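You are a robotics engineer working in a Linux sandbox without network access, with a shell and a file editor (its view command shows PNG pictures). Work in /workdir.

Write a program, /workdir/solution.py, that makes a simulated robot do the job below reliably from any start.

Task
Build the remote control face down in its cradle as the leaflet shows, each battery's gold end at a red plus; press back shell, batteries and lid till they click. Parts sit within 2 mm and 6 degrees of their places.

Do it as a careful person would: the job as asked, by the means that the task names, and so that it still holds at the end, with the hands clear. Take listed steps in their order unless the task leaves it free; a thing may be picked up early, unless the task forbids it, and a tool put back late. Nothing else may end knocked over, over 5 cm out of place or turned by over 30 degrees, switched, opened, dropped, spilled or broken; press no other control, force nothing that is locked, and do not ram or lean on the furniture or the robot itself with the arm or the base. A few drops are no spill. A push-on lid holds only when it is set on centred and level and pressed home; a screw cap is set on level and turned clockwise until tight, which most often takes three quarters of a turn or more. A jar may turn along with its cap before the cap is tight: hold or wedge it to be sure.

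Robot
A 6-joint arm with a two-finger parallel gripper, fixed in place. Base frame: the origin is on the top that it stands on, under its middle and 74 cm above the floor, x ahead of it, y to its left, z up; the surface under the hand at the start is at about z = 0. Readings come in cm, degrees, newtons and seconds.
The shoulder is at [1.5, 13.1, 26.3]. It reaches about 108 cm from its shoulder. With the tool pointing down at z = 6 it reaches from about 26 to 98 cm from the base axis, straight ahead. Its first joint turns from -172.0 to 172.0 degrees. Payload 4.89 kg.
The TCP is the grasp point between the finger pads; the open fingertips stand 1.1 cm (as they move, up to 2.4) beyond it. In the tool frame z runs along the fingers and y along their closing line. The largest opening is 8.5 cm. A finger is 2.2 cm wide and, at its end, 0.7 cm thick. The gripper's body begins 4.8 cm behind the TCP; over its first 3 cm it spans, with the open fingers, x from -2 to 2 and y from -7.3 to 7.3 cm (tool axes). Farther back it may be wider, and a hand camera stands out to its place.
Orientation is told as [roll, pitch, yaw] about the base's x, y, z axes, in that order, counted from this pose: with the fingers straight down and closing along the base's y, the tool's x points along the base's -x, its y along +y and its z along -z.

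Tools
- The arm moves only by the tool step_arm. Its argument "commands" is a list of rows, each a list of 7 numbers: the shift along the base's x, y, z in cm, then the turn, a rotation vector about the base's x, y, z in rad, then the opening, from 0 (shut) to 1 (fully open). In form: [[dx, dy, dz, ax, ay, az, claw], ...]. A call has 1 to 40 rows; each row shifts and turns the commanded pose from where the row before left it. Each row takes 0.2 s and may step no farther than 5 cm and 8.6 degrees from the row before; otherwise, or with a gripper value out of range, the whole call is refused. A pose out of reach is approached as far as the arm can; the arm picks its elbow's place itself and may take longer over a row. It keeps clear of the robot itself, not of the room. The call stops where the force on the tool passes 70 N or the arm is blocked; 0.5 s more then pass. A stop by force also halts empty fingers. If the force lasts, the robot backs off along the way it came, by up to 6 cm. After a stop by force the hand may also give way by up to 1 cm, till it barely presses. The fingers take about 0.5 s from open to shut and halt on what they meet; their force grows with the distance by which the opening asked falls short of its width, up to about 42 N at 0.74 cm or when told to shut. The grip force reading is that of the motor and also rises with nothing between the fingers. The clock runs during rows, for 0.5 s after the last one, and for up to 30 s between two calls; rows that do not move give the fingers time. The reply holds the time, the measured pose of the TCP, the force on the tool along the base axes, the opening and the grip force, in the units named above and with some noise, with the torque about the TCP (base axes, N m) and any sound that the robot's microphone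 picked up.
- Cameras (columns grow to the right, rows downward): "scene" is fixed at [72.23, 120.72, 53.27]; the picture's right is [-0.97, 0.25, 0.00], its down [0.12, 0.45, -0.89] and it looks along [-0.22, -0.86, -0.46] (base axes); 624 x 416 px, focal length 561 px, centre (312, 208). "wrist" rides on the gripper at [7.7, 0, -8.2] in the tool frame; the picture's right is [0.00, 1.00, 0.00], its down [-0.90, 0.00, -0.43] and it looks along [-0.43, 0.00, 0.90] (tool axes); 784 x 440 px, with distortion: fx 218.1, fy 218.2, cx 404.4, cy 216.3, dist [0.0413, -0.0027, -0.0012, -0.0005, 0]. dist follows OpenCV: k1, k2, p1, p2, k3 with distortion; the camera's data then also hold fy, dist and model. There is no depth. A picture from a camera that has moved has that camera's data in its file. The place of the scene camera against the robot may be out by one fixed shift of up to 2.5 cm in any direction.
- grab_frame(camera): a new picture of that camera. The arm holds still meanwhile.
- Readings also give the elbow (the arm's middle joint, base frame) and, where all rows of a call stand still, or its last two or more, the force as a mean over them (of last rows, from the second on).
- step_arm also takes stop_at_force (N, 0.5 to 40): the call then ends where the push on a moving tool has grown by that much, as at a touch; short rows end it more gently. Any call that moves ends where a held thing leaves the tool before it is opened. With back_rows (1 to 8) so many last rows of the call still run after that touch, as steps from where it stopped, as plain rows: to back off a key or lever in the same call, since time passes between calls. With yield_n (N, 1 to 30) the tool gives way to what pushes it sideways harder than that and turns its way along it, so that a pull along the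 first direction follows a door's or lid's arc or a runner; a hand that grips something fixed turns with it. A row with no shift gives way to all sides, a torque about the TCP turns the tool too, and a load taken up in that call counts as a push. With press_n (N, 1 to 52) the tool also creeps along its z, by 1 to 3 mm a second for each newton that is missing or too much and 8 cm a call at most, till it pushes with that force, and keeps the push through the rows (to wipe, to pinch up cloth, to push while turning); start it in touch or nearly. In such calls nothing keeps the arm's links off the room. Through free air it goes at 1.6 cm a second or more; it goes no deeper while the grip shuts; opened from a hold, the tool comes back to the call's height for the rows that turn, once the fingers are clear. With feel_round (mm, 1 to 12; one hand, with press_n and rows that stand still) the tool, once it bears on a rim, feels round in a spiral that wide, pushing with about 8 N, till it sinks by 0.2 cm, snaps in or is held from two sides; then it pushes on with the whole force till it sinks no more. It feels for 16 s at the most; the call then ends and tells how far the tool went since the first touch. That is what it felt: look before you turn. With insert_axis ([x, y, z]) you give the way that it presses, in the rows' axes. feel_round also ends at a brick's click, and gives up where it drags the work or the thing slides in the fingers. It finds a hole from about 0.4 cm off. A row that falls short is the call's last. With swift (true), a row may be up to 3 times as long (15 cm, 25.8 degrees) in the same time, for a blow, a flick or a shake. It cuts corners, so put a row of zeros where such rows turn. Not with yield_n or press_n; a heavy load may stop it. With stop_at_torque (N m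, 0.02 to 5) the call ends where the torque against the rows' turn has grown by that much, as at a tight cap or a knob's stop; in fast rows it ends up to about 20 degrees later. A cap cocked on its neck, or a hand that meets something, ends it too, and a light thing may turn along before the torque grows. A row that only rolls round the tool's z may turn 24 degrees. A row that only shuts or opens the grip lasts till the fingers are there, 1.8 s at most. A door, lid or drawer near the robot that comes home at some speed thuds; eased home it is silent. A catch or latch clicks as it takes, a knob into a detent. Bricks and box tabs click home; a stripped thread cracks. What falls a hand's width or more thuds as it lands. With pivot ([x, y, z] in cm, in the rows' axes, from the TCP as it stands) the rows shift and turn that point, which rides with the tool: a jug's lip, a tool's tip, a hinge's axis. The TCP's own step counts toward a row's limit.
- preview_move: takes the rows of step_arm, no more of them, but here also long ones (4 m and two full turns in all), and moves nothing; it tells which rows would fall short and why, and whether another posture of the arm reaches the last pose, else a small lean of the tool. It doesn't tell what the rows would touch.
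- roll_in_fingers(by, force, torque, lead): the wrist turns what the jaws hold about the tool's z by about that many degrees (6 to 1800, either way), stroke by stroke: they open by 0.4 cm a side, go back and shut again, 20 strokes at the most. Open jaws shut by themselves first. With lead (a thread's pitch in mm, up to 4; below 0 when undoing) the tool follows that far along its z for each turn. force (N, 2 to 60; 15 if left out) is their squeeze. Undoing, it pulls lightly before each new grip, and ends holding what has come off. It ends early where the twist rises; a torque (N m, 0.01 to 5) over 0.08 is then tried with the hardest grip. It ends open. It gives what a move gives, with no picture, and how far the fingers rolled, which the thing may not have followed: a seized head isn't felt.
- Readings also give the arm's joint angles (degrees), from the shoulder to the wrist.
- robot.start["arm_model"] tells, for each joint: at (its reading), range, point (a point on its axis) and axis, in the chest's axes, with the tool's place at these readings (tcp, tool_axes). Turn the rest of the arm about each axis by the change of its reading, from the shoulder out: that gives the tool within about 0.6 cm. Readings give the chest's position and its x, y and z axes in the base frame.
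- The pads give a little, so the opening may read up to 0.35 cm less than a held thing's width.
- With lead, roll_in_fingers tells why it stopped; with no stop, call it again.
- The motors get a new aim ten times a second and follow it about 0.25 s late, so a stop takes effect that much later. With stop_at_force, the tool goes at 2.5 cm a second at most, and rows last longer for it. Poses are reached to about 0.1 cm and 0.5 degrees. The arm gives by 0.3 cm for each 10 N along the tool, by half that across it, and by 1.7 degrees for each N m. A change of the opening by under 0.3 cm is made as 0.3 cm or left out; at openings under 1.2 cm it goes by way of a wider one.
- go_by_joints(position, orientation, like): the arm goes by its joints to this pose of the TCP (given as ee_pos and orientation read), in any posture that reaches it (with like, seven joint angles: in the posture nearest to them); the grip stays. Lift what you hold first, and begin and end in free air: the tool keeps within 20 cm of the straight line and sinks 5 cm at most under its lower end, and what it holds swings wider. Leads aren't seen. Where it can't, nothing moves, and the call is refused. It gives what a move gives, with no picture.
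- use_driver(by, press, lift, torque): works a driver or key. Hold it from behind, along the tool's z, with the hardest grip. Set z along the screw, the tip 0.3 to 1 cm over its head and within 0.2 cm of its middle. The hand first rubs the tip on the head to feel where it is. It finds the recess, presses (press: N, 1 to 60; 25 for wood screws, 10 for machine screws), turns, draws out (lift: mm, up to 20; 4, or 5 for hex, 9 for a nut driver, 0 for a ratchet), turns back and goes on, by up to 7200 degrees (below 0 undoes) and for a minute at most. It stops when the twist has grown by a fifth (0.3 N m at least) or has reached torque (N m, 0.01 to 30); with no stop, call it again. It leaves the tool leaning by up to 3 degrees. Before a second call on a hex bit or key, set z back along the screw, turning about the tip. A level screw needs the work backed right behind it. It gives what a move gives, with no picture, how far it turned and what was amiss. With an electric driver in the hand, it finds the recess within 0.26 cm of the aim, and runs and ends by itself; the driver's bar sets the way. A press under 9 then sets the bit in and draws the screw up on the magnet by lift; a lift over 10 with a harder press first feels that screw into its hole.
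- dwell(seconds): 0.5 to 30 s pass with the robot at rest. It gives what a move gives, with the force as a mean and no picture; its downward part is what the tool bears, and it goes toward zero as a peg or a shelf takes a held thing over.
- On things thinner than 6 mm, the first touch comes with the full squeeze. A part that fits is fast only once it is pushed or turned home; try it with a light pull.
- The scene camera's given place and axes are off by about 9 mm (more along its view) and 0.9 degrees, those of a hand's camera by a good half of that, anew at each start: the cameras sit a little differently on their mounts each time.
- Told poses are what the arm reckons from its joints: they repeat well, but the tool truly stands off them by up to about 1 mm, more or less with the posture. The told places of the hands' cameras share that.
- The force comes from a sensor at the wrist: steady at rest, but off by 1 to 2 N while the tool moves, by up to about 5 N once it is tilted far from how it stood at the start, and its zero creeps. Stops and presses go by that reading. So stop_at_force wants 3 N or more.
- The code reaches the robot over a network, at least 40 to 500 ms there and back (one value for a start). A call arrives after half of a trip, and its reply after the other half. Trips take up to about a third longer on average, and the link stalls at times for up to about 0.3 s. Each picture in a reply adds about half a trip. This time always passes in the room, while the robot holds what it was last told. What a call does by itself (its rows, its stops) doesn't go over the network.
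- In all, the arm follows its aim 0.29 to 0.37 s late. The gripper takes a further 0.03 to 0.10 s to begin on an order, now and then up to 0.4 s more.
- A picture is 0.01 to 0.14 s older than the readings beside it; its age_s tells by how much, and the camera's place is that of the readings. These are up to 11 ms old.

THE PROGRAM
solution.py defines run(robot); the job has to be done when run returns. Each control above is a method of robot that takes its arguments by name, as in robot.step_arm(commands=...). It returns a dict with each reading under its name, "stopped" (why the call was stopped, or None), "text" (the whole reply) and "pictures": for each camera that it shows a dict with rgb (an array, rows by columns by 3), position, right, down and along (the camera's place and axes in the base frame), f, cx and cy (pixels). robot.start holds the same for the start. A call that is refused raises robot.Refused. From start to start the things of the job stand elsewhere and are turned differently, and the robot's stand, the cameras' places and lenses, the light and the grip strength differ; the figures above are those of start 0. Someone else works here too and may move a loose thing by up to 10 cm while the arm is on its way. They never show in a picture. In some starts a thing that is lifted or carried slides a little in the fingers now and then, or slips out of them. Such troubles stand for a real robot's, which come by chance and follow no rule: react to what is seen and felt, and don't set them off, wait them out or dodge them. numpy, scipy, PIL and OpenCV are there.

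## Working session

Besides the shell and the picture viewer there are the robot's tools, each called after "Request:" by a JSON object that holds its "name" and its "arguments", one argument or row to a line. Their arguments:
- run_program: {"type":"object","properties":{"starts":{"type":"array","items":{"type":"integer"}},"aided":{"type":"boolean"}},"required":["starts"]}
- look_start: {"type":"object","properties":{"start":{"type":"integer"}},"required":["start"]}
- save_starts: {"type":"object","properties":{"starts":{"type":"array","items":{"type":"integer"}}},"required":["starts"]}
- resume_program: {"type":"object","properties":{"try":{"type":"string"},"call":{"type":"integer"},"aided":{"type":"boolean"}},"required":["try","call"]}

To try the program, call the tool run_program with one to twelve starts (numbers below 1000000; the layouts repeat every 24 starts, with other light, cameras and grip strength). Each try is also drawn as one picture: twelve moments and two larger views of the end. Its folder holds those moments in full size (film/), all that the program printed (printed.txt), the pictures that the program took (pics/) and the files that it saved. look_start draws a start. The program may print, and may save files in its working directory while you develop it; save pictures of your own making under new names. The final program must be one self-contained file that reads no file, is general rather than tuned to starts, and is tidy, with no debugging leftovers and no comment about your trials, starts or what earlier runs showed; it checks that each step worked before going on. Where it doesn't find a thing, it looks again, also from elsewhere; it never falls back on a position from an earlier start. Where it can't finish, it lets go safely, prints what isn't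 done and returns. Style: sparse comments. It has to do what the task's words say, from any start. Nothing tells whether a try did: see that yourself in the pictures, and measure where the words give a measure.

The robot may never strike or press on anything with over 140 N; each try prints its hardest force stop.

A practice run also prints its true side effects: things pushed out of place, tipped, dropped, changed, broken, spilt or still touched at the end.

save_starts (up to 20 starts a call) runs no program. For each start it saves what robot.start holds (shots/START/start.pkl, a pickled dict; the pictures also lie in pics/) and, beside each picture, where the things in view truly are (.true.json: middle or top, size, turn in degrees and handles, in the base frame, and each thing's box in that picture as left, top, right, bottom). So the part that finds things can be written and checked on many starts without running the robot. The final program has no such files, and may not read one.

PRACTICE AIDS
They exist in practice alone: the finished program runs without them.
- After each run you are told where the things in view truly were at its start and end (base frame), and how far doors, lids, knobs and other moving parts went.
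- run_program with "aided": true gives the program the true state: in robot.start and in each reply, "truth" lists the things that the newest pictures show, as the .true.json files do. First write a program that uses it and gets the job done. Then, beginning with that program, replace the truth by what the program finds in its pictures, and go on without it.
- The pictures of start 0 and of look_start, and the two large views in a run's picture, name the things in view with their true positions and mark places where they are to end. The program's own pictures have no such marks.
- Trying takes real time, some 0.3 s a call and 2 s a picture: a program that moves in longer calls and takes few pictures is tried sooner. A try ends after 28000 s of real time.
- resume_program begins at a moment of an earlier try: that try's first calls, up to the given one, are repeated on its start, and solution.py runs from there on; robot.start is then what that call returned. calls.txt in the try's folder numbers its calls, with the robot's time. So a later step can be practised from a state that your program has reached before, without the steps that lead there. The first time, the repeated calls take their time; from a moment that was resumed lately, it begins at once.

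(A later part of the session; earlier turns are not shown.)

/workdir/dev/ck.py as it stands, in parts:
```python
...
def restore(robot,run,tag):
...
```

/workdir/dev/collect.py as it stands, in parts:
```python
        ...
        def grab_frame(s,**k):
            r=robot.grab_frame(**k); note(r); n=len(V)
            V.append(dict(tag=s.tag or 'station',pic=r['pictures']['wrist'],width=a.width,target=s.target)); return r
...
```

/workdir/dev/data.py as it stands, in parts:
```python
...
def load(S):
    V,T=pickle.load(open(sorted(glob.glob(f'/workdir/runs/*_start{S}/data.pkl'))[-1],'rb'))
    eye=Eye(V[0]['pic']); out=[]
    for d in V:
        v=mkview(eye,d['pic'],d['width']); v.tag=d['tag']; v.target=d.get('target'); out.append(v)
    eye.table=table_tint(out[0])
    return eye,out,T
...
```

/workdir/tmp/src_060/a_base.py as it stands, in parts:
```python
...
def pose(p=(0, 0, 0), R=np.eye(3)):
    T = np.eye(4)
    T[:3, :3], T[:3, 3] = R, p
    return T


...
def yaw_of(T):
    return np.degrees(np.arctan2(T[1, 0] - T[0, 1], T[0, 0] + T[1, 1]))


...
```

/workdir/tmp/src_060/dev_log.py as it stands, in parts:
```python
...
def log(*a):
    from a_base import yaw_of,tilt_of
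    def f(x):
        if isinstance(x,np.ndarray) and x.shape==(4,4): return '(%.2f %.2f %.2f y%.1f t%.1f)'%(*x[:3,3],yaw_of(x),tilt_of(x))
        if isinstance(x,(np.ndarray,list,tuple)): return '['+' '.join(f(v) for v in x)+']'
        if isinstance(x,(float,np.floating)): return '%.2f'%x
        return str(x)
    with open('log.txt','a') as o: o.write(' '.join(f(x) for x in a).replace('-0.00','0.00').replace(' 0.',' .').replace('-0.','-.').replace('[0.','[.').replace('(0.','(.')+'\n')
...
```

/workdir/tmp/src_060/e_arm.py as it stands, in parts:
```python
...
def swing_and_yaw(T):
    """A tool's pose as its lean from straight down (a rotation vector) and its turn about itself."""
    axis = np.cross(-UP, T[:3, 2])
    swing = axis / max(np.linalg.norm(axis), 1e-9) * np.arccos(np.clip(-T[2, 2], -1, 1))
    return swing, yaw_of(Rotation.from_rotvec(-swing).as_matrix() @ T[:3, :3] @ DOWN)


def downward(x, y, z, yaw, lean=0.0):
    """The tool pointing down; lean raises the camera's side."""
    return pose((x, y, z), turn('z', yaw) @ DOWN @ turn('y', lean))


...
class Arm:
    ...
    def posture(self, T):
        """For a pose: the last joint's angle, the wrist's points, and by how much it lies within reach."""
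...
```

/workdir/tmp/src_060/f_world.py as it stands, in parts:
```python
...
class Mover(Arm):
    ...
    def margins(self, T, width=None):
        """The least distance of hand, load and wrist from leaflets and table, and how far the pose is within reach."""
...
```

```bash
cd /workdir; W=420 dev/S; dev/A
```

```text
126(L6) [back_shell] T: has slipped out; [battery_lid] END;
128(L8) [infrared_window] shift; [first_battery] shift; [battery_lid] END;
129(L9) [display] T: has slipped out; shift; shift; shift; shift; shift; shift; shift; T: is not held; shift; shift; shift; shift; T: is not held; shift; shift; shift; shift; shift; T: is not held; shift; shift; T: is not held; STOPPED the  does not go in; END;
130(L10) [back_shell] coax (-.04 .08 .00 y0.2 t0.0) -.24; [first_battery] travel 1.83; [battery_lid] END;
132(L12) [rocker] travel 1.58; [power_key] shift; [key_mat] shift; [back_shell] stuck .23; [first_battery] shift; T: is not held; shift; [battery_lid] END;
133(L13) [rocker] shift; T: has moved; shift; FORCE call 223 stopped in row 5: the arm was blocked (forearm on something outside); ; FORCE call 224 stopped in row 2: the arm was blocked (forearm on something outside); ; FORCE call 225 stopped in row 2: the arm was blocked (forearm on something outside); ; FORCE call 226 stopped in row 2: the arm was blocked (forearm on something outside); ; FORCE call 227 stopped in row 10: t
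134(L14) [front_shell] stuck .29; [key_mat] shift; T: has slipped out; shift; [infrared_window] shift; [circuit_board] review display True; review rocker True; review power key True; review key mat True; review infrared window True; [battery_lid] END;
136(L16) [rocker] shift; [infrared_window] T:arm did not get to where it was sent; [circuit_board] stuck .20; [back_shell] stuck .21; [second_battery] shift; [battery_lid] END;
137(L17) [power_key] T:fingers do not get round the ; T:fingers do not get round the ; [infrared_window] shift; [back_shell] coax (-.03 .07 .00 y0.4 t0.0) -.20; [first_battery] near .38 (38.30 31.75 .60 y-149.7 t0.0); coax (.09 .22 .00 y0.0 t0.0) .02; [battery_lid] END;
141(L21) [rocker] shift; [infrared_window] shift; [battery_lid] END;
142(L22) [front_shell] shift; [back_shell] stuck .22; [second_battery] shift; [battery_lid] END;
143(L23) [key_mat] shift; [first_battery] coax (-.02 .22 .00 y0.1 t0.0) -.06; [battery_lid] END;
129 11 ['display -4.0 -32.9 z0.2 y-90 t0', 'rocker 8.3 13.0 z0.4 y-66 t0', 'key -9.7 -18.8 z1.2 y-135 t0', 'mat 8.4 -24.1 z0.4 y107 t0', 'window 30.3 -12.7 z0.6 y-114 t0', 'board 11.6 1.2 z2.1 y-2 t0', 'shell -38.0 -5.7 z0.8 y179 t0', 'lid 21.8 10.3 z1.7 y0 t0', 'bat 16.4 17.9 z0.5 y-122', 'bat 30.5 10 z0.5 y20']
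141 10 []
```

```bash
cd /workdir; dev/L 069_start129 | sed -n '/checkpoint display /,$p' | cut -c1-175 | head -70
```

```text
== checkpoint display call 147
inspect display .85 (67.36 42.40 1.35 y-138.3 t0.5) # 7
take display .85 (67.32 42.38 1.34 y-138.2 t0.0) .04 .14
at grip [-.03 -.02 -.02] None
gripped 3.48 3.48 17.70 [.00 .20 .60]
lost (64.11 23.79 3.72 y-135.1 t0.0)
!TROUBLE the display has slipped out
inspect display .86 (64.26 22.29 .94 y-128.2 t8.9) # 8
shift 2.74 [(64.97 23.19 3.18 y26.6 t180.0) (42.98 43.21 2.50 y45.2 t175.0) (42.30 42.54 .17 y-135.0 t4.1)]
take display .85 (64.26 22.29 .93 y-128.1 t8.7) .01 .31
ground -.19
at grip [-.04 .02 .03] None
gripped 3.48 3.49 17.60 [.10 .20 -.20]
inspect display .91 (42.31 42.51 -.14 y-134.7 t0.3) # 9
shift 2.77 [(42.33 42.49 2.28 y104.0 t180.0) (42.34 42.52 2.44 y0.0 t180.0) (42.32 42.54 .00 y-135.3 t0.0)]
take display .89 (42.27 42.53 -.16 y-134.6 t0.0) .04 .17
ground -.10
at grip [-.04 .02 -.03] None
gripped 3.43 3.44 17.40 [-1.00 -.10 -.10]
inspect display .91 (42.36 42.47 -.14 y-134.9 t0.2) # 10
shift 2.69 [(42.38 42.45 2.29 y-71.6 t180.0) (42.34 42.52 2.44 y0.0 t180.0) (42.32 42.54 .00 y-134.7 t0.0)]
take display .90 (42.35 42.49 -.15 y-134.7 t0.0) .02 .13
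ground -.10
at grip [-.03 .02 .07] None
gripped 3.43 3.43 17.40 [-1.20 .00 3.70]
inspect display .91 (42.39 42.58 -.17 y-134.7 t0.6) # 11
shift 2.73 [(42.42 42.56 2.29 y-45.0 t180.0) (42.34 42.52 2.44 y0.0 t180.0) (42.32 42.54 .00 y-134.5 t0.0)]
take display .90 (42.35 42.58 -.15 y-134.7 t0.0) .04 .05
ground -.09
at grip [-.05 .03 .08] None
gripped 3.43 3.43 17.40 [-.40 .50 .10]
inspect display .91 (42.36 42.53 -.14 y-135.2 t0.9) # 12
shift 2.70 [(42.39 42.51 2.31 y-23.2 t180.0) (42.34 42.52 2.44 y0.0 t180.0) (42.32 42.54 .00 y-135.1 t0.0)]
take display .89 (42.33 42.52 -.13 y-135.1 t0.0) .04 .09
ground -.13
at grip [.02 -.01 .03] None
gripped 3.43 3.43 17.20 [-.20 -.10 .20]
inspect display .91 (42.43 42.58 -.15 y-135.0 t0.6) # 13
shift 2.67 [(42.45 42.56 2.29 y95.2 t180.0) (42.34 42.52 2.44 y0.0 t180.0) (42.32 42.54 .00 y-134.9 t0.0)]
take display .89 (42.41 42.59 -.15 y-135.0 t0.0) .03 .07
ground -.11
at grip [.02 .02 -.03] None
gripped 3.43 3.42 17.30 [.20 .60 .30]
inspect display .91 (42.43 42.45 -.15 y-135.2 t0.9) # 14
shift 2.71 [(42.45 42.42 2.29 y-135.0 t180.0) (42.34 42.52 2.44 y0.0 t180.0) (42.32 42.54 .00 y-135.1 t0.0)]
take display .89 (42.40 42.44 -.15 y-135.1 t0.0) .03 .20
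ground -.08
at grip [-.06 -.01 -.01] None
gripped 3.13 3.43 .20 [-.30 .20 1.70]
gripped 2.83 3.43 .00 [-.40 .70 1.50]
gripped 2.48 3.43 .20 [-.30 .60 3.20]
gripped 2.08 3.43 .10 [-.50 .20 3.60]
!TROUBLE the display is not held
inspect display .91 (42.47 42.46 -.13 y-135.1 t0.4) # 15
inspect display .89 (42.45 42.47 -.11 y-135.1 t0.1) # 16
shift 2.86 [(42.45 42.47 2.28 y-90.0 t180.0) (42.32 42.54 2.39 y0.0 t180.0) (42.32 42.54 .00 y-44.9 t0.0)]
take display .89 (42.42 42.50 -.11 y-134.9 t0.0) .04 .12
ground -.14
at grip [.02 .04 -.01] None
gripped 3.89 3.87 17.50 [.50 .00 .50]
inspect display .91 (42.41 42.65 -.15 y-44.6 t0.5) # 17
inspect display .89 (42.39 42.67 -.10 y-44.5 t0.1) # 18
shift 2.99 [(42.41 42.69 2.34 y-130.6 t180.0) (42.29 42.56 2.44 y0.0 t180.0) (42.32 42.54 .00 y45.6 t0.0)]
take display .90 (42.37 42.69 -.10 y-44.4 t0.0) .03 .13
ground -.12
at grip [.01 .02 .00] None
gripped 3.43 3.44 16.60 [-.60 .90 .50]
inspect display .92 (42.33 42.61 -.15 y45.2 t0.3) # 19
inspect display .90 (42.33 42.63 -.10 y45.2 t0.2) # 20
shift 2.91 [(42.32 42.63 2.28 y-6.3 t180.0) (42.32 42.54 2.39 y0.0 t180.0) (42.32 42.54 .00 y135.5 t0.0)]
```

```bash
cd /workdir; dev/L 069_start133 | sed -n '/checkpoint rocker/,/checkpoint power/p' | cut -c1-175 | head -60; dev/L 069_start134 | sed -n '/checkpoint battery_lid/,$p' | cut -c1-400;  dev/L 069_start141 | grep AUDIT
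```

```text
== checkpoint rocker call 181
inspect rocker .50 (79.90 22.56 .96 y135.3 t145.6) # 10
inspect rocker .57 (80.00 22.46 .80 y134.9 t129.6) # 11
shift 8.12 [(79.29 23.18 2.57 y-45.0 t135.0) (51.19 38.13 2.10 y36.7 t120.0) (49.61 36.95 1.58 y-143.4 t24.6)]
take rocker -.14 (80.00 22.45 .81 y133.8 t129.3) .01 .52
!TROUBLE the rocker has moved
inspect rocker .49 (79.91 22.54 .93 y140.3 t147.7) # 12
inspect rocker .50 (79.92 22.55 .89 y129.2 t148.1) # 13
shift 13.18 [(78.98 23.58 2.46 y132.0 t122.0) (47.96 35.74 2.56 y36.7 t150.0) (49.19 36.65 1.11 y-145.8 t60.1)]
take rocker .41 (79.84 22.66 .95 y-42.7 t158.5) .15 10.64
!FORCE call 223 stopped in row 5: the arm was blocked (forearm on something outside); 
!FORCE call 224 stopped in row 2: the arm was blocked (forearm on something outside); 
!FORCE call 225 stopped in row 2: the arm was blocked (forearm on something outside); 
!FORCE call 226 stopped in row 2: the arm was blocked (forearm on something outside); 
!FORCE call 227 stopped in row 10: the arm was blocked (forearm on something outside);
ground 3.88
!TROUBLE the fingers do not get round the rocker
inspect rocker .33 (80.28 22.25 .96 y132.0 t122.1) # 14
inspect rocker .47 (79.79 22.75 .50 y-47.4 t79.4) # 15
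shift 4.12 [(81.01 21.44 2.40 y133.0 t165.0) (50.60 37.69 2.31 y36.7 t120.0) (49.50 36.87 .09 y36.3 t4.4)]
take rocker .54 (79.80 22.75 .52 y132.8 t78.4) .02 1.06
ground .04
at grip [-.08 .01 .04] None
gripped 3.63 3.71 8.80 [.80 -.90 .80]
inspect rocker .70 (49.65 36.90 -.02 y34.7 t0.2) # 16
inspect rocker .66 (49.65 36.89 -.03 y34.7 t0.2) # 17
take rocker .60 (49.64 36.88 -.03 y-145.0 t0.0) .01 .28
ground -.03
at grip [-.02 -.01 .01] None
gripped 3.63 3.70 8.80 [.60 -.30 -.10]
hold .27 [.00 .00 -.02] [-.07 .00 .00] 3.63 8.70 # 18
put (.00 .00 .88 y0.2 t0.1) [.40 -.50 .00]
sighted .59 (.02 .00 .00 y-.2 t0.0) # 19
touch -.03
== checkpoint power_key call 306
== checkpoint battery_lid call 672
inspect battery lid .88 (44.75 1.99 1.64 y-138.9 t0.7) # 45
take battery lid .90 (44.76 1.99 1.64 y-138.9 t0.0) .00 .11
at grip [.03 .05 .00] None
gripped 3.08 3.08 17.60 [-1.20 .60 .40]
hold .36 [.00 .00 .60] [.00 .01 .00] 3.08 17.90 # 46
put (.01 -.04 .63 y-.1 t0.3) [-1.00 .10 -.10]
sighted .28 (-.03 .10 .00 y0.7 t0.0) # 47
touch .17
press 32 .01 [-8.90 -1.50 30.40]
heard snap
press 44 -.01 [-13.30 -2.90 44.50]
AUDIT frame -.1 0 z2.0 y0 t0 | display 0 -.1 z2.1 y0 t0 | rocker -.1 -.1 z1.8 y-180 t0 | key 0 0 z1.8 y-180 t0 | mat 0 0 z1.8 y0 t0 | window -.1 0 z2.4 y0 t0 | board -.1 0 z2.7 y0 t0 | shell 0 0 z3.0 y0 t0 | lid -.1 0 z3.9 y2 t1 | bat .6 .2 z3.1 y1 | bat -.8 -.1 z3.1 y-179
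END
AUDIT frame 0 0 z2.0 y0 t0 | display 0 .1 z2.1 y1 t0 | rocker 0 0 z1.8 y0 t0 | key -.1 .1 z1.8 y-180 t0 | mat -.1 .1 z1.8 y0 t0 | window 0 0 z2.4 y0 t0 | board -.1 0 z2.7 y0 t0 | shell 0 0 z3.0 y0 t0 | lid 0 0 z3.9 y0 t0 | bat -.8 -.1 z3.1 y-180
```

```bash
cd /workdir; cat src/f_world.py; grep -h '^press' runs/069_*/log.txt | awk '{printf "%s %s %s %s %s | ", $2,$3,$4,$5,$6} NR%5==0{print ""}'
```

```text
from e_arm import *  # dev


# ---------------------------------------------------------------- moving about the station

HIGH = 5.0


def hand_balls(width):
    """Centres and radii of balls that cover the hand, in the tool's axes."""
    tip = tip_of(width)
    pairs = [(0, width / 2 + 0.35, tip - 0.9, 1.3), (0, width / 2 + 0.7, tip - 3, 1.4),
             (0, width / 2 + 1.3, tip - 6, 2.2), (0, 4.6, -8.5, 2.6)]
    return np.array([(x, k * y, z, r) for x, y, z, r in pairs for k in SIDES]
                    + [(0, 0, -11, 4.2), (0, 0, -17, 4.2), (-4.4, 0, -11, 2.8), (8.4, 0, -9.8, 2.2)])


class Relief:
    """The heights of all that is known round a spot."""

    def __init__(self, bodies, spot, half=14, scale=10):
        self.spot, self.scale, self.n = spot, scale, int(half * scale)
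        far, n = 600.0, self.n
        back = inv(pose((*spot[:2], far), np.diag([1.0, -1, -1])))
        near = render([(s, back @ T) for s, T in bodies], far * scale, np.array([n, n]), (2 * n + 1, 2 * n + 1))[1]
        self.heights, self.grown = np.maximum(far - 1 / np.maximum(near, 0.5 / far), 0), {}

    def under(self, points, margin=0.1):
        """The greatest height within margin of each point."""
        if margin not in self.grown:
            k = 2 * round(margin * self.scale) + 1
            self.grown[margin] = cv2.dilate(self.heights, cv2.getStructuringElement(cv2.MORPH_ELLIPSE, (k, k)))
        q = np.clip(np.round((points[..., :2] - self.spot[:2]) * (1, -1) * self.scale) + self.n, 0, 2 * self.n).astype(int)
        return self.grown[margin][q[..., 1], q[..., 0]]

    def clearance(self, points, margin=0.1):
        return (points[..., 2] - self.under(points, margin)).min()


class Mover(Arm):
    """The arm, keeping clear of the leaflets and of what lies on the table."""

    def __init__(self, robot):
        super().__init__(robot)
        self.leaflets, self.load = [], np.zeros((0, 4))
        self.home = np.array([55.0, 5.0, 40.0])

    def margins(self, T, width=None):
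        """The least distance of hand, load and wrist from leaflets and table, and how far the pose is within reach."""
        _, wrist, within = self.posture(T)
        balls = np.vstack([hand_balls(self.opening if width is None else width), self.load])
        points, radii = np.vstack([apply(T, balls[:, :3]), wrist]), np.r_[balls[:, 3], np.full(len(wrist), 5.0)]
        least = min((points[:, 2] - radii)[6:12].min() + 1, wrist[:, 2].min() - 7)
        for P in self.leaflets:
            q = apply(inv(P @ pose(R=turn('x', SLOPE))), points)
            away = q - np.clip(q, (-22, -5, -14), (22, 30.6, 0))
            least = min(least, (np.linalg.norm(away, axis=1) - radii).min())
        return np.array([least, within])

    def room(self, T, width=None):
        least, within = self.margins(T, width)
        return least if within > 0 else -1.0

    def passable(self, path, *ends):
        """Whether a path is free, or at least no tighter than its ends."""
        need = np.min([(2.0, 0.0), *(self.margins(T) - 0.05 for T in ends)], 0)
        return all((self.margins(T) > need).all() for T in path)

    def lowest(self, T, relief=None):
        """The least height of hand and load over the table, or over a relief."""
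        balls = np.vstack([hand_balls(self.opening), self.load])
        centres = apply(T, balls[:, :3])
        return (centres[:, 2] - balls[:, 3] - (np.maximum(relief.under(centres, 1.5), 1.2) if relief else 0)).min()

    def scene(self):
        return []

    def landscape(self, spot, half=28):
        return Relief([b for b in self.scene() if b[0] is not LEAFLET], spot, half, 3)

    def travel(self, goal):
        """Goes through free air, by way of home as far as that is needed."""
        for attempt in range(3):
            ends = [raised(T, max(HIGH - self.lowest(T), 0)) for T in (self.aim, goal)]
            for share in (0, 0.08, 0.2, 0.4, 0.7, 1)[2 * attempt:]:
                via = [pose(T[:3, 3] + share * (self.home - T[:3, 3]), T[:3, :3]) for T in ends]
                path = self.through(ends[0], *via * bool(share), ends[1])
                if self.passable(path, *ends) and min(map(self.lowest, path)) > HIGH - 0.2:
                    break
            else:
                raise Trouble('no free way for the arm')
            if self.follow(self.through(self.aim, ends[0]) + path + self.through(ends[1], goal)):
                return
        raise Trouble('the arm did not get to where it was sent')

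    def stance(self, place, target, yaw):
        """A free pose of the tool from which the camera, at about that place, sees the target."""
        relief = self.landscape(place)
        for shift in (0, 2, 4, 7, 11, 16):
            at = place + shift * unit(self.home - place)
            for spin in (0, 30, -30, 60, -60, 180, 90, -90, 135, -135):
                ahead, _, below = turn('z', -yaw - spin) @ (target - at)
                for tip in (0, -10, 10, -22):
                    T = downward(0, 0, 0, yaw + spin, 9 - np.degrees(np.arctan2(ahead, -below)) + tip)
                    T[:3, 3] = at - T[:3, :3] @ MOUNT[:3, 3]
                    x, _, z = apply(inv(T @ MOUNT), target)
                    if abs(x) < 0.8 * z and T[2, 2] < -0.7 and self.room(T) > 2 \
                            and self.lowest(T) > 3.5 and self.lowest(T, relief) > 0.6:
                        return T
        raise Trouble('no place to look from')

    def look_at(self, target, yaw, back=0.0, side=0.0, height=13.5):
        self.travel(self.stance(target + turn('z', yaw) @ (-back, side, height), target, yaw))
        return self.look()
32 .02 [-6.30 -2.80 30.30] | 44 -.09 [-12.20 -4.30 43.50] | 32 -.04 [-4.80 1.00 29.20] | 32 -.04 [-5.40 .60 29.00] | 32 -.06 [-7.60 -1.70 30.20] | 
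32 -.09 [-8.80 -2.40 28.00] | 32 -.05 [-4.60 .20 29.60] | 32 -.03 [-5.90 1.10 28.30] | 32 -.07 [-8.10 -2.30 29.30] | 32 -.06 [-8.10 -1.80 30.90] | 
32 -.03 [-4.40 -.20 28.80] | 32 -.02 [-5.80 4.10 30.10] | 32 -.05 [-6.00 1.70 30.00] | 32 -.06 [-8.40 -.70 29.00] | 32 -.02 [-7.00 .50 30.60] | 
32 -.02 [-5.10 1.40 29.30] | 32 -.05 [-8.10 -1.10 30.00] | 32 -.13 [-8.30 -1.60 29.10] | 32 -.08 [-6.00 -.10 28.50] | 32 -.09 [-6.00 4.80 29.30] | 
32 -.09 [-8.70 -1.90 30.30] | 32 -.04 [-7.30 .40 27.50] | 32 -.06 [-8.40 1.00 29.60] | 32 -.01 [-8.40 1.50 28.50] | 32 .01 [-8.90 -1.50 30.40] | 
44 -.01 [-13.30 -2.90 44.50] | 32 -.07 [-7.60 -2.90 29.90] | 32 -.02 [-6.10 -1.20 31.00] | 32 -.05 [-4.30 2.70 29.30] | 32 -.06 [-7.80 -2.00 29.40] | 
32 -.12 [-10.40 -2.80 30.20] | 32 -.08 [-6.40 -1.00 29.20] | 32 -.06 [-5.50 .20 28.80] | 32 -.08 [-5.60 -2.50 27.30] | 32 -.08 [-7.20 4.90 28.60] | 
32 -.08 [-2.90 3.80 26.40] | 32 -.03 [-5.10 5.10 28.10] | 32 -.08 [-5.10 3.80 28.20] | 32 -.07 [-7.90 -1.90 29.40] | 32 -.03 [-4.90 -1.20 28.90] | 
32 -.02 [-5.00 -2.20 29.20] | 32 -.07 [-7.20 -2.40 30.00] | 32 -.06 [-8.60 -1.30 28.60] | 32 -.05 [-7.90 .30 27.90] | 32 -.05 [-4.30 4.80 26.80] | 
32 -.02 [-7.10 -1.20 27.90] | 
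```

```bash
cd /workdir; sed -n '219,229p' runs/069_start133/texts.txt | cut -c1-330; dev/L 069_start136 | sed -n '/checkpoint infrared/,/checkpoint circuit/p' | cut -c1-150;  grep -n -E 'short|stopped' runs/069_start136/texts.txt | grep -v 'push\|grown' | cut -c1-300 | head; dev/L 069_start137 | sed -n '/checkpoint power/,/checkpoint key/p' | cut -c1-150; dev/L 069_start141 | sed -n '/checkpoint first/,/checkpoint battery_lid/p' | grep -E 'snap|sighted|touch|press'; cat src/h_station.py | sed -n 1,66p
```

```text
219 step_arm  ["joints allow a turn about the tool's z of"]
220 grab_frame taken ['taken']
221 step_arm  ["joints allow a turn about the tool's z of"]
222 grab_frame taken ['taken']
223 step_arm the forearm leant on something, up to 22 N | stops so far: 1 | stopped in row 5: the arm was blocked (forearm on something outside); the commanded pose is now the measured one ["joints allow a turn about the tool's z of", 'the forearm leant on something, up to 22 N', 'stops so far', 'stopped in row 5']
224 step_arm the forearm leant on something, up to 68 N | hardest press of base, trunk or arm so far: 63 N | stops so far: 2 | stopped in row 2: the arm was blocked (forearm on something outside); the commanded pose is now the measured one ["joints allow a turn about the tool's z of", 'the forearm leant on something, up to 68 N'
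225 step_arm the forearm leant on something, up to 37 N | hardest press of base, trunk or arm so far: 63 N | stops so far: 3 | stopped in row 2: the arm was blocked (forearm on something outside); the commanded pose is now the measured one ["joints allow a turn about the tool's z of", 'the forearm leant on something, up to 37 N'
226 step_arm the forearm leant on something, up to 37 N | hardest press of base, trunk or arm so far: 63 N | stops so far: 4 | stopped in row 2: the arm was blocked (forearm on something outside); the commanded pose is now the measured one ["joints allow a turn about the tool's z of", 'the forearm leant on something, up to 37 N'
227 step_arm the forearm leant on something, up to 77 N | hardest press of base, trunk or arm so far: 77 N | stops so far: 5 | stopped in row 10: the arm was blocked (forearm on something outside); the commanded pose is now the measured one ["joints allow a turn about the tool's z of", 'the forearm leant on something, up to 77 N
228 step_arm hardest press of base, trunk or arm so far: 77 N | stops so far: 5 ["joints allow a turn about the tool's z of", 'hardest press of base, trunk or arm so far', 'stops so far']
229 step_arm hardest press of base, trunk or arm so far: 77 N | stops so far: 5 ["joints allow a turn about the tool's z of", 'hardest press of base, trunk or arm so far', 'stops so far']
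== checkpoint infrared_window call 339
inspect infrared window .72 (45.43 -3.42 .02 y-24.5 t1.4) # 20
!TROUBLE the arm did not get to where it was sent
inspect infrared window .71 (45.42 -3.42 .00 y-24.5 t0.9) # 21
outward (45.43 -3.42 .01 y-24.5 t1.0) .07
take infrared window .72 (45.44 -3.41 .00 y-24.2 t0.0) .01 .19
at grip [.03 -.01 -.03] None
gripped .80 .78 32.70 [.30 -.30 -.70]
hold .12 [.00 .00 1.54] [-.02 -.02 .00] .80 33.00 # 22
put (-.01 -.02 .06 y-.2 t0.1) [-.10 -.30 -.60]
sighted .60 (-.03 -.02 .00 y0.2 t0.0) # 23
touch .01
== checkpoint circuit_board call 400
71:71 step_arm stopped in row 10: the force on the tool changed by as much as was asked; the commanded pose now lies on the row's line, as far along as the tool got ["joints allow a turn about the tool's z of", 'stopped in row 10']
75:75 step_arm stopped in row 10: the force on the tool changed by as much as was asked; the commanded pose now lies on the row's line, as far along as the tool got ["joints allow a turn about the tool's z of", 'stopped in row 10']
79:79 step_arm stopped in row 10: the force on the tool changed by as much as was asked; the commanded pose now lies on the row's line, as far along as the tool got ["joints allow a turn about the tool's z of", 'stopped in row 10']
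83:83 step_arm stopped in row 12: the force on the tool changed by as much as was asked; the commanded pose now lies on the row's line, as far along as the tool got ["joints allow a turn about the tool's z of", 'stopped in row 12']
146:146 step_arm stopped in row 10: the force on the tool changed by as much as was asked; the commanded pose now lies on the row's line, as far along as the tool got ["joints allow a turn about the tool's z of", 'stopped in row 10']
184:184 step_arm stopped in row 11: the force on the tool changed by as much as was asked; the commanded pose now lies on the row's line, as far along as the tool got ["joints allow a turn about the tool's z of", 'stopped in row 11']
202:202 step_arm stopped in row 12: the force on the tool changed by as much as was asked; the commanded pose now lies on the row's line, as far along as the tool got ["joints allow a turn about the tool's z of", 'stopped in row 12']
231:231 step_arm stopped in row 12: the force on the tool changed by as much as was asked; the commanded pose now lies on the row's line, as far along as the tool got ["joints allow a turn about the tool's z of", 'stopped in row 12']
252:252 step_arm stopped in row 10: the force on the tool changed by as much as was asked; the commanded pose now lies on the row's line, as far along as the tool got ["joints allow a turn about the tool's z of", 'stopped in row 10']
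270:270 step_arm stopped in row 12: the force on the tool changed by as much as was asked; the commanded pose now lies on the row's line, as far along as the tool got ["joints allow a turn about the tool's z of", 'stopped in row 12']
== checkpoint power_key call 209
inspect power key .72 (72.92 34.28 .73 y-43.0 t0.4) # 13
take power key .68 (72.92 34.29 .73 y-42.8 t0.0) .02 .27
ground .81
!TROUBLE the fingers do not get round the power key
inspect power key .71 (72.90 34.30 .76 y-43.3 t0.9) # 14
inspect power key .70 (72.93 34.27 .74 y-43.3 t1.0) # 15
take power key .71 (72.93 34.28 .74 y-42.9 t0.0) .01 .14
ground .79
!TROUBLE the fingers do not get round the power key
inspect power key .72 (72.92 34.27 .73 y-43.1 t0.9) # 16
inspect power key .70 (72.94 34.27 .73 y-43.1 t0.9) # 17
take power key .68 (72.92 34.29 .73 y-43.0 t0.0) .03 .21
ground .01
at grip [-.01 .01 .02] None
gripped 1.67 1.70 9.10 [-.80 -.10 .00]
hold .26 [.00 .00 -.91] [-.02 .01 .00] 1.67 9.10 # 18
put (-.01 -.03 .92 y-.3 t0.2) [-.50 .30 -.10]
sighted .56 (-.02 .01 .00 y-.3 t0.0) # 19
touch .01
== checkpoint key_mat call 294
sighted .56 (.01 .17 .00 y0.0 t0.0) # 33
touch .45
heard snap
press 32 -.08 [-2.90 3.80 26.40]
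sighted .60 (.01 .27 .00 y-.4 t0.0) # 36
touch .41
heard snap
press 32 -.03 [-5.10 5.10 28.10]
from g_find import *  # dev


# ---------------------------------------------------------------- the station

class Station(Mover):
    """Finds the fixed things, and sets the camera right against them."""

    def __init__(self, robot):
        super().__init__(robot)
        self.cradle, self.trays, self.survey = None, [], []

    @property
    def fixtures(self):
        return [(CRADLE, self.cradle), *zip(TRAYS, self.trays)]

    def find_trays(self):
        self.move(raised(self.aim, 42 - self.aim[2, 3]))
        views, seen = [], []
        for bearing in (20, -25, 0, 55, -60):
            self.travel(downward(*turn('z', bearing) @ (52, 0, 42), bearing - 90, 8))
            views.append(self.look())
            if self.eye.table is None:
                self.eye.table = table_tint(views[0])
            for spot in spots(TRAYS[1], views[-1:], 0.8, 6, 1.5, 60)[:4]:
                seen.append(search(TRAYS[1], spins(3, 0, 180), spot, views[-1:], 5, 2.5)[0])
            pairs = [(a + b, A, B) for a, A in seen for b, B in seen
                     if min(a, b) > 0.45 and 26 < gap(A, B)[0] < 46 and np.hypot(*B[:2, 3]) < 95
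                     and np.hypot(*A[:2, 3]) < np.hypot(*B[:2, 3])]
            if len(views) < 2 or not pairs:
                continue
            pair = max(pairs, key=lambda p: p[0])[1:]
            for A, B in (pair, pair[::-1]):
                x, y, _ = A[:3, 3] - B[:3, 3]
                yaw = np.degrees(np.arctan2(y, x))
                self.cradle = flat(*(A[:2, 3] + B[:2, 3]) / 2, 0, yaw)
                self.trays = [flat(*T[:2, 3], 0, yaw + wrap(2 * (yaw_of(T) - yaw)) / 2) for T in (A, B)]
                self.leaflets = leaflet_feet(views, self.cradle[:3, 3], yaw)
                if any((np.abs((inv(self.cradle) @ L)[:2, 3] - (0, 18)) < (24, 11)).all() for L in self.leaflets):
                    return views
        raise Trouble('the parts boards and the leaflet are not to be seen')

    def find_station(self):
        overviews = self.find_trays()
        middle, yaw = apply(self.cradle, (0, 0, 1.2)), yaw_of(self.cradle)
        self.home = apply(self.cradle, (0, -10, 32))
        views = [self.look_at(middle, yaw + 90, 3, 0, 24)]
        score, self.cradle = search(CRADLE, spins(2, yaw, 30), middle, views, 4, 5)[0]
        if score < 0.15:
            raise Trouble('the cradle is not to be seen')
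        self.trays = [search(s, spins(1, yaw_of(T), 10), apply(T, s.middle), views, 2, 4)[0][1]
                      for s, T in zip(TRAYS, self.trays)]
        middle, yaw = apply(self.cradle, (0, 0, 1.2)), yaw_of(self.cradle)
        views += [self.look_at(middle, yaw + spin, back, 0, height)
                  for spin, back, height in ((0, 1, 16), (0, 10, 12), (180, 10, 12), (180, 1, 16))]
        self.cradle, *self.trays = calibrate(self.eye, self.fixtures, views, zooms=(0.2, 0.4, 0.8))
        self.close_views = views
        self.survey = [views[0]] + self.look_round()
        self.leaflets = leaflet_feet(overviews + self.survey, middle, yaw)

    def look_round(self):
        views = []
        for x, y in ((-26, 8), (-26, -16), (0, -18), (0, 10), (24, 8), (24, -16)):
            with suppress(Trouble):
                views.append(self.look_at(apply(self.cradle, (x, y, 0)), yaw_of(self.cradle) + 90, 3, 0, 26))
        return views
```

```bash
cd /workdir; export OMP_NUM_THREADS=1; ls runs/069_start133/ | head -30; ls runs/069_start133/film; sed -n '220,224p' runs/069_start133/calls.txt; cat > tmp/t1.py <<'E'
import sys; sys.path[:0]=['/workdir/src','/workdir/dev']
from ck import *
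class R: start={}; Refused=Exception
b=restore(R,'069_start133','rocker')
print(b.links,b.wrist,b.side,b.shoulder)
for L in b.leaflets: log(L)
for lean in (58,-58):
  for yaw in (132,-48):
    T=downward(78.98,23.58,2.46+2,yaw,lean); print(lean,yaw,swing_and_yaw(T)[1],yaw_of(T),b.posture(T)[1].round(1).tolist(),b.margins(T))
E
cd tmp; python3 t1.py; tail -3 log.txt; cat ../src/dev_log.py
```

```text
calls.txt
ck_back_shell.pkl
ck_battery_lid.pkl
ck_circuit_board.pkl
ck_display.pkl
ck_display_frame.pkl
ck_first_battery.pkl
ck_front_shell.pkl
ck_infrared_window.pkl
ck_key_mat.pkl
ck_power_key.pkl
ck_rocker.pkl
ck_second_battery.pkl
film
film.png
log.txt
pics
pin001.pkl
pin004.pkl
pin007.pkl
pin010.pkl
pin011.pkl
pin012.pkl
pin013.pkl
pin014.pkl
pin015.pkl
pin016.pkl
pin017.pkl
pin020.pkl
pin023.pkl
00_0s.png
01_26s.png
02_107s.png
03_134s.png
04_168s.png
05_242s.png
06_315s.png
07_451s.png
08_567s.png
09_701s.png
10_974s.png
11_1061s.png
220 407.7 s grab_frame
221 408.8 s step_arm
222 408.9 s grab_frame
223 410.6 s step_arm
224 412.4 s step_arm
(np.float64(42.5016361632609), np.float64(39.19862302114843)) (np.float64(10.012888261766024), np.float64(24.2)) 13.405818 [ 5.99e+00 -2.00e-02  2.63e+01]
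58 132 131.99999999999997 131.99999999999997 [[65.2, 38.8, 17.3], [57.1, 35.5, 12.5], [62.2, 23.1, 12.5], [63.1, 20.8, 12.5]] [4.75770028 9.40389407]
58 -48 -48.00000000000001 -48.00000000000001 [[92.7, 8.3, 17.3], [86.1, 8.7, 24.8], [85.3, -4.7, 24.8], [85.2, -7.2, 24.8]] [-5.          1.40810023]
-58 132 131.99999999999997 131.99999999999997 [[92.7, 8.3, 17.3], [86.1, 8.7, 24.8], [85.3, -4.7, 24.8], [85.2, -7.2, 24.8]] [-5.          1.40810023]
-58 -48 -48.00000000000001 -48.00000000000001 [[65.2, 38.8, 17.3], [57.1, 35.5, 12.5], [62.2, 23.1, 12.5], [63.1, 20.8, 12.5]] [ 1.32960478 18.59941305]
shift 2.07 [(42.36 20.56 2.47 y-159.0 t171.0) (44.24 40.29 2.27 y0.0 t180.0) (44.24 40.28 .09 y-138.1 t0.9)]
(66.12 -.66 .00 y-134.2 t0.0)
(27.12 -38.66 .00 y-136.2 t0.0)
import numpy as np, cv2, os
COUNT=[0]
def log(*a):
    from a_base import yaw_of,tilt_of
    def f(x):
        if isinstance(x,np.ndarray) and x.shape==(4,4): return '(%.2f %.2f %.2f y%.1f t%.1f)'%(*x[:3,3],yaw_of(x),tilt_of(x))
        if isinstance(x,(np.ndarray,list,tuple)): return '['+' '.join(f(v) for v in x)+']'
        if isinstance(x,(float,np.floating)): return '%.2f'%x
        return str(x)
    with open('log.txt','a') as o: o.write(' '.join(f(x) for x in a).replace('-0.00','0.00').replace(' 0.',' .').replace('-0.','-.').replace('[0.','[.').replace('(0.','(.')+'\n')
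def snap(view,bodies,tag=''):
    from d_fit import Patch,apply
    pts=apply(bodies[0][1],bodies[0][0].corners); r=np.linalg.norm(np.ptp(pts,axis=0))
    z=float(np.clip(16/r,1.2,4)); pt=Patch(view,pts,z,50); t,_=pt.draw(bodies)
    im,_=view.sample(*view.eye.pixels(pt.x,pt.y)); im=np.clip(im[:,:,::-1],0,255).astype(np.uint8)
    e=np.zeros(t.shape,bool); e[:-1,:-1]=(t[1:,:-1]!=t[:-1,:-1])|(t[:-1,1:]!=t[:-1,:-1])
    o=im.copy(); o[e]=(.5*o[e]+.5*np.array([255,0,255])).astype(np.uint8)
    COUNT[0]+=1; cv2.imwrite('snap%03d.jpg'%COUNT[0],np.hstack([im,o]),[1,92]); log('  snap',COUNT[0])
HOOK=[]
def checkpoint(b,tag):
    for h in HOOK: h(b,str(tag).replace(' ','_'))
DEBUG=[]
BUILDER=[]
```

```bash
cd /workdir; cat > solution.py <<'E'
import sys; sys.path[:0]=['/workdir/src','/workdir/dev']
from ck import *
def run(robot):
    r=robot.dwell(seconds=0.5)
    print({k:r[k] for k in ('ee_pos','orientation','joint angles','elbow','ft_force')})
    cv2.imwrite('/workdir/tmp/s.png',cv2.resize(robot.grab_frame(camera='scene')['pictures']['scene']['rgb'][:,:,::-1],None,fx=1.6,fy=1.6))
E
```

```text
(no output)
```

Request:
{"name": "resume_program", "arguments": {
  "try": "069_start133",
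  "call": 224,
  "aided": true
}}

```text
start 133: the program ran to its end; ended at 414 s after 2 calls; force stops 0; side effects: none; picture: runs/070_start133/film.png
truly, at the start (base frame, cm): front shell middle [60.0, 25.2, 2.1], turned 39.0 degrees; display frame middle [75.2, 25.5, 1.7], turned -140.0 degrees; display middle [70.1, 31.0, 1.7], turned -135.0 degrees; key mat middle [38.9, 25.4, 0.4], turned 172.0 degrees; temperature rocker middle [79.8, 22.7, 0.7], turned 135.0 degrees; power key middle [61.8, 41.3, 0.4], turned 31.0 degrees; infrared window middle [42.4, 0.0, 1.4], turned -79.0 degrees; circuit board middle [55.3, 2.8, 2.1], turned -135.0 degrees; back shell middle [75.9, 46.0, 0.8], turned 10.0 degrees; black battery middle [34.1, 15.8, 0.5], turned 141.0 degrees; black battery middle [44.7, -15.3, 0.5], turned -75.0 degrees; battery lid middle [50.4, -6.5, 1.7], turned -133.0 degrees; parts board middle [49.6, 1.2, 0.8], turned -133.0 degrees; clogged filter middle [29.3, -8.8, 0.8], turned -45.0 degrees; remote control leaflet middle [73.1, -7.5, 13.3], turned -134.0 degrees; black thumb nut middle [19.4, -16.5, 5.0], turned -135.0 degrees
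truly, at the end (base frame, cm): front shell middle [55.8, 16.3, 2.2], turned -135.0 degrees; display frame middle [59.3, 12.8, 2.0], turned -136.0 degrees; display middle [59.4, 12.8, 2.1], turned -135.0 degrees; key mat middle [38.9, 25.4, 0.4], turned 172.0 degrees; temperature rocker middle [79.9, 22.6, 0.7], turned 133.0 degrees; power key middle [61.8, 41.3, 0.4], turned 31.0 degrees; infrared window middle [42.4, 0.0, 1.4], turned -79.0 degrees; circuit board middle [55.3, 2.8, 2.1], turned -135.0 degrees; back shell middle [75.9, 46.0, 0.8], turned 10.0 degrees; black battery middle [34.1, 15.8, 0.5], turned 141.0 degrees; parts board middle [68.3, 26.3, 0.8], turned -137.0 degrees; remote control leaflet middle [73.1, -7.5, 13.3], turned -134.0 degrees; parts board middle [49.6, 1.2, 0.8], turned -133.0 degrees
{'ee_pos': [78.56, 24.84, 5.5], 'orientation': [2.4, 66.8, 134.4], 'joint angles': [24.8, 68.5, 0.0, 77.4, 180.1, 151.5, -128.7], 'elbow': [41.59, 17.19, 41.89], 'ft_force': [-4.4, 3.2, -3.8]}
```

View /workdir/tmp/s.png

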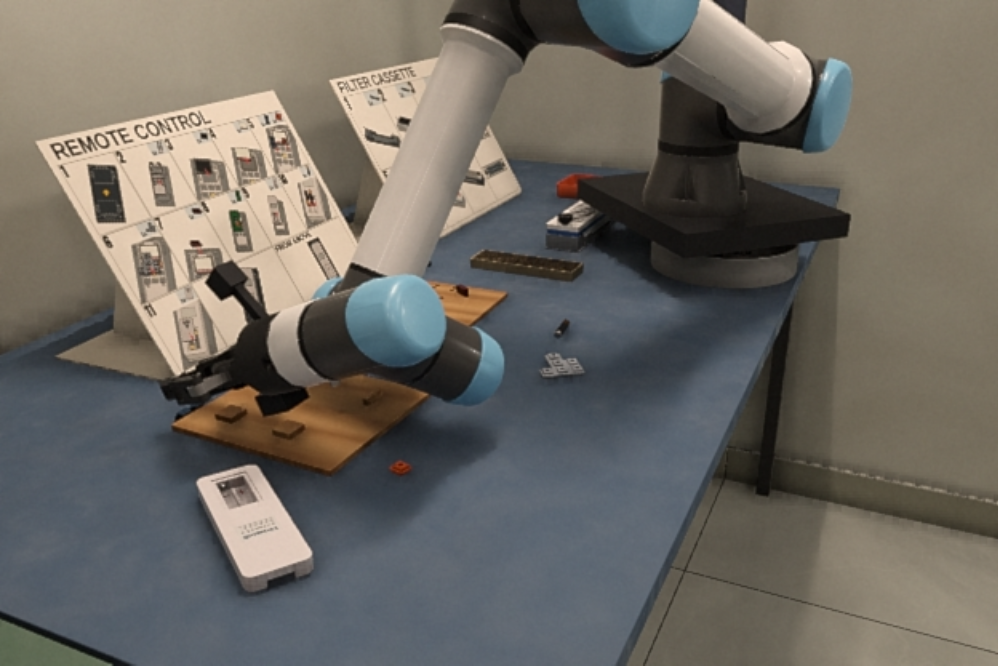

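```bash
cd /workdir; awk '$1>=339 && $1<=362' runs/069_start136/texts.txt | grep -v 'grab_frame' | sed 's/\["joints.*//' | cut -c1-420
```

```text
339 step_arm  
340 step_arm  
342 step_arm  
344 step_arm  
346 step_arm out of reach, approached as far as the arm can: row 22 (row 22: joint 6 at its end (1 is at the shoulder); short by 0.2 cm and 4.0 degrees) ['out of reach, approached as far as the arm can', "joints allow a turn about the tool's z of"]
347 step_arm  
348 step_arm  
349 step_arm out of reach, approached as far as the arm can: row 14 (row 14: joint 6 at its end (1 is at the shoulder); short by 0.1 cm and 4.0 degrees) ['out of reach, approached as far as the arm can', "joints allow a turn about the tool's z of"]
350 step_arm  
351 step_arm  
352 step_arm out of reach, approached as far as the arm can: row 14 (row 14: joint 6 at its end (1 is at the shoulder); short by 0.2 cm and 4.0 degrees) ['out of reach, approached as far as the arm can', "joints allow a turn about the tool's z of"]
353 step_arm  
354 step_arm  
356 step_arm  
358 step_arm  
360 step_arm  
362 step_arm  
```

```bash
cd /workdir/tmp; cat > t1.py <<'E'
import sys; sys.path[:0]=['/workdir/src','/workdir/dev']
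from ck import *
import pickle
class R: start={}; Refused=Exception
b=restore(R,'069_start136','infrared_window')
print(pickle.load(open('/workdir/shots/0/start.pkl','rb'))['arm_model']['range'])
for yaw in (-24.5,155.5):
  for x in (0,-3,2):
    T=downward(45.43,-3.42,6.5,yaw)@pose((x,0,0)); print(yaw,x,b.posture(T)[0],b.margins(T))
print(b.posture(b.aim)[0], b.reply['joint angles'])
E
OMP_NUM_THREADS=1 python3 t1.py; ls /workdir/runs/069_start136/pics | sed -n '120,200p' | head -5; grep -l . /workdir/runs/069_start136/pics/*.json | wc -l
```

```text
[[-170.0, 170.0], [-95.0, 112.0], [0.0, 0.0], [2.0, 164.0], [-66.0, 273.0], [-170.0, 170.0], [-175.0, 175.0]]
-24.5 0 -0.24141963634989874 [12.91638457 11.5533841 ]
-24.5 -3 -0.22342705136972874 [11.22062598 14.52274697]
-24.5 2 -0.2551173943157107 [13.4         9.57792826]
155.5 0 179.7585803636501 [12.7494399  -1.75171607]
155.5 -3 179.73743328265357 [13.4        -1.74748666]
155.5 2 179.77088120897315 [11.75042565 -1.75417624]
55.536070046384026 [10.5, 33.5, 0.0, 105.2, 138.9, 90.1, 55.5]
216_wrist.png
219_wrist.json
219_wrist.png
221_wrist.json
221_wrist.png
181
```

```bash
cd /workdir; python3 - <<'E'
import json,glob,numpy as np
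for n in (341,343,345,355,361):
    for f in glob.glob(f'runs/069_start136/pics/{n:03d}_wrist.json'):
        d=json.load(open(f)); print(n,{k:np.round(d[k],2).tolist() for k in ('position','right','along')})
E
sed -n '338,362p' runs/069_start136/calls.txt | tr '\n' ';'; grep -n "def spun" -A6 src/*.py; grep -n "twofold" src/i_survey.py
```

```text
338 564.4 s step_arm;339 565.9 s step_arm;340 569.6 s step_arm;341 569.7 s grab_frame;342 571.9 s step_arm;343 571.9 s grab_frame;344 574.1 s step_arm;345 574.2 s grab_frame;346 580.3 s step_arm;347 589.0 s step_arm;348 597.8 s step_arm;349 601.3 s step_arm;350 610.0 s step_arm;351 618.7 s step_arm;352 622.2 s step_arm;353 623.4 s step_arm;354 628.7 s step_arm;355 628.8 s grab_frame;356 631.0 s step_arm;357 631.0 s grab_frame;358 633.2 s step_arm;359 633.3 s grab_frame;360 636.3 s step_arm;361 636.3 s grab_frame;362 637.5 s step_arm;src/i_survey.py:102:def spun(shape, T, degrees):
src/i_survey.py-103-    """The pose turned about the shape's own middle."""
src/i_survey.py-104-    return T @ pose(shape.middle) @ flat(0, 0, 0, degrees) @ pose(-shape.middle)
src/i_survey.py-105-
src/i_survey.py-106-
src/i_survey.py-107-def pin_down(part, spot, views, known, reach=1.5):
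src/i_survey.py-108-    """Score and exact pose of a part that lies near a spot, from close views."""
10:    def __init__(self, name, shape, girth, height, twofold=False, tips=(), stand=None):
11:        self.name, self.shape, self.girth, self.height, self.twofold = name, shape, girth, height, twofold
27:        return spins(step, 0, 180 if self.twofold else 360) + [S @ R for R in rests for S in spins(step)]
116:                                                    for a in ((0, 180) if part.twofold else (0,))):
```

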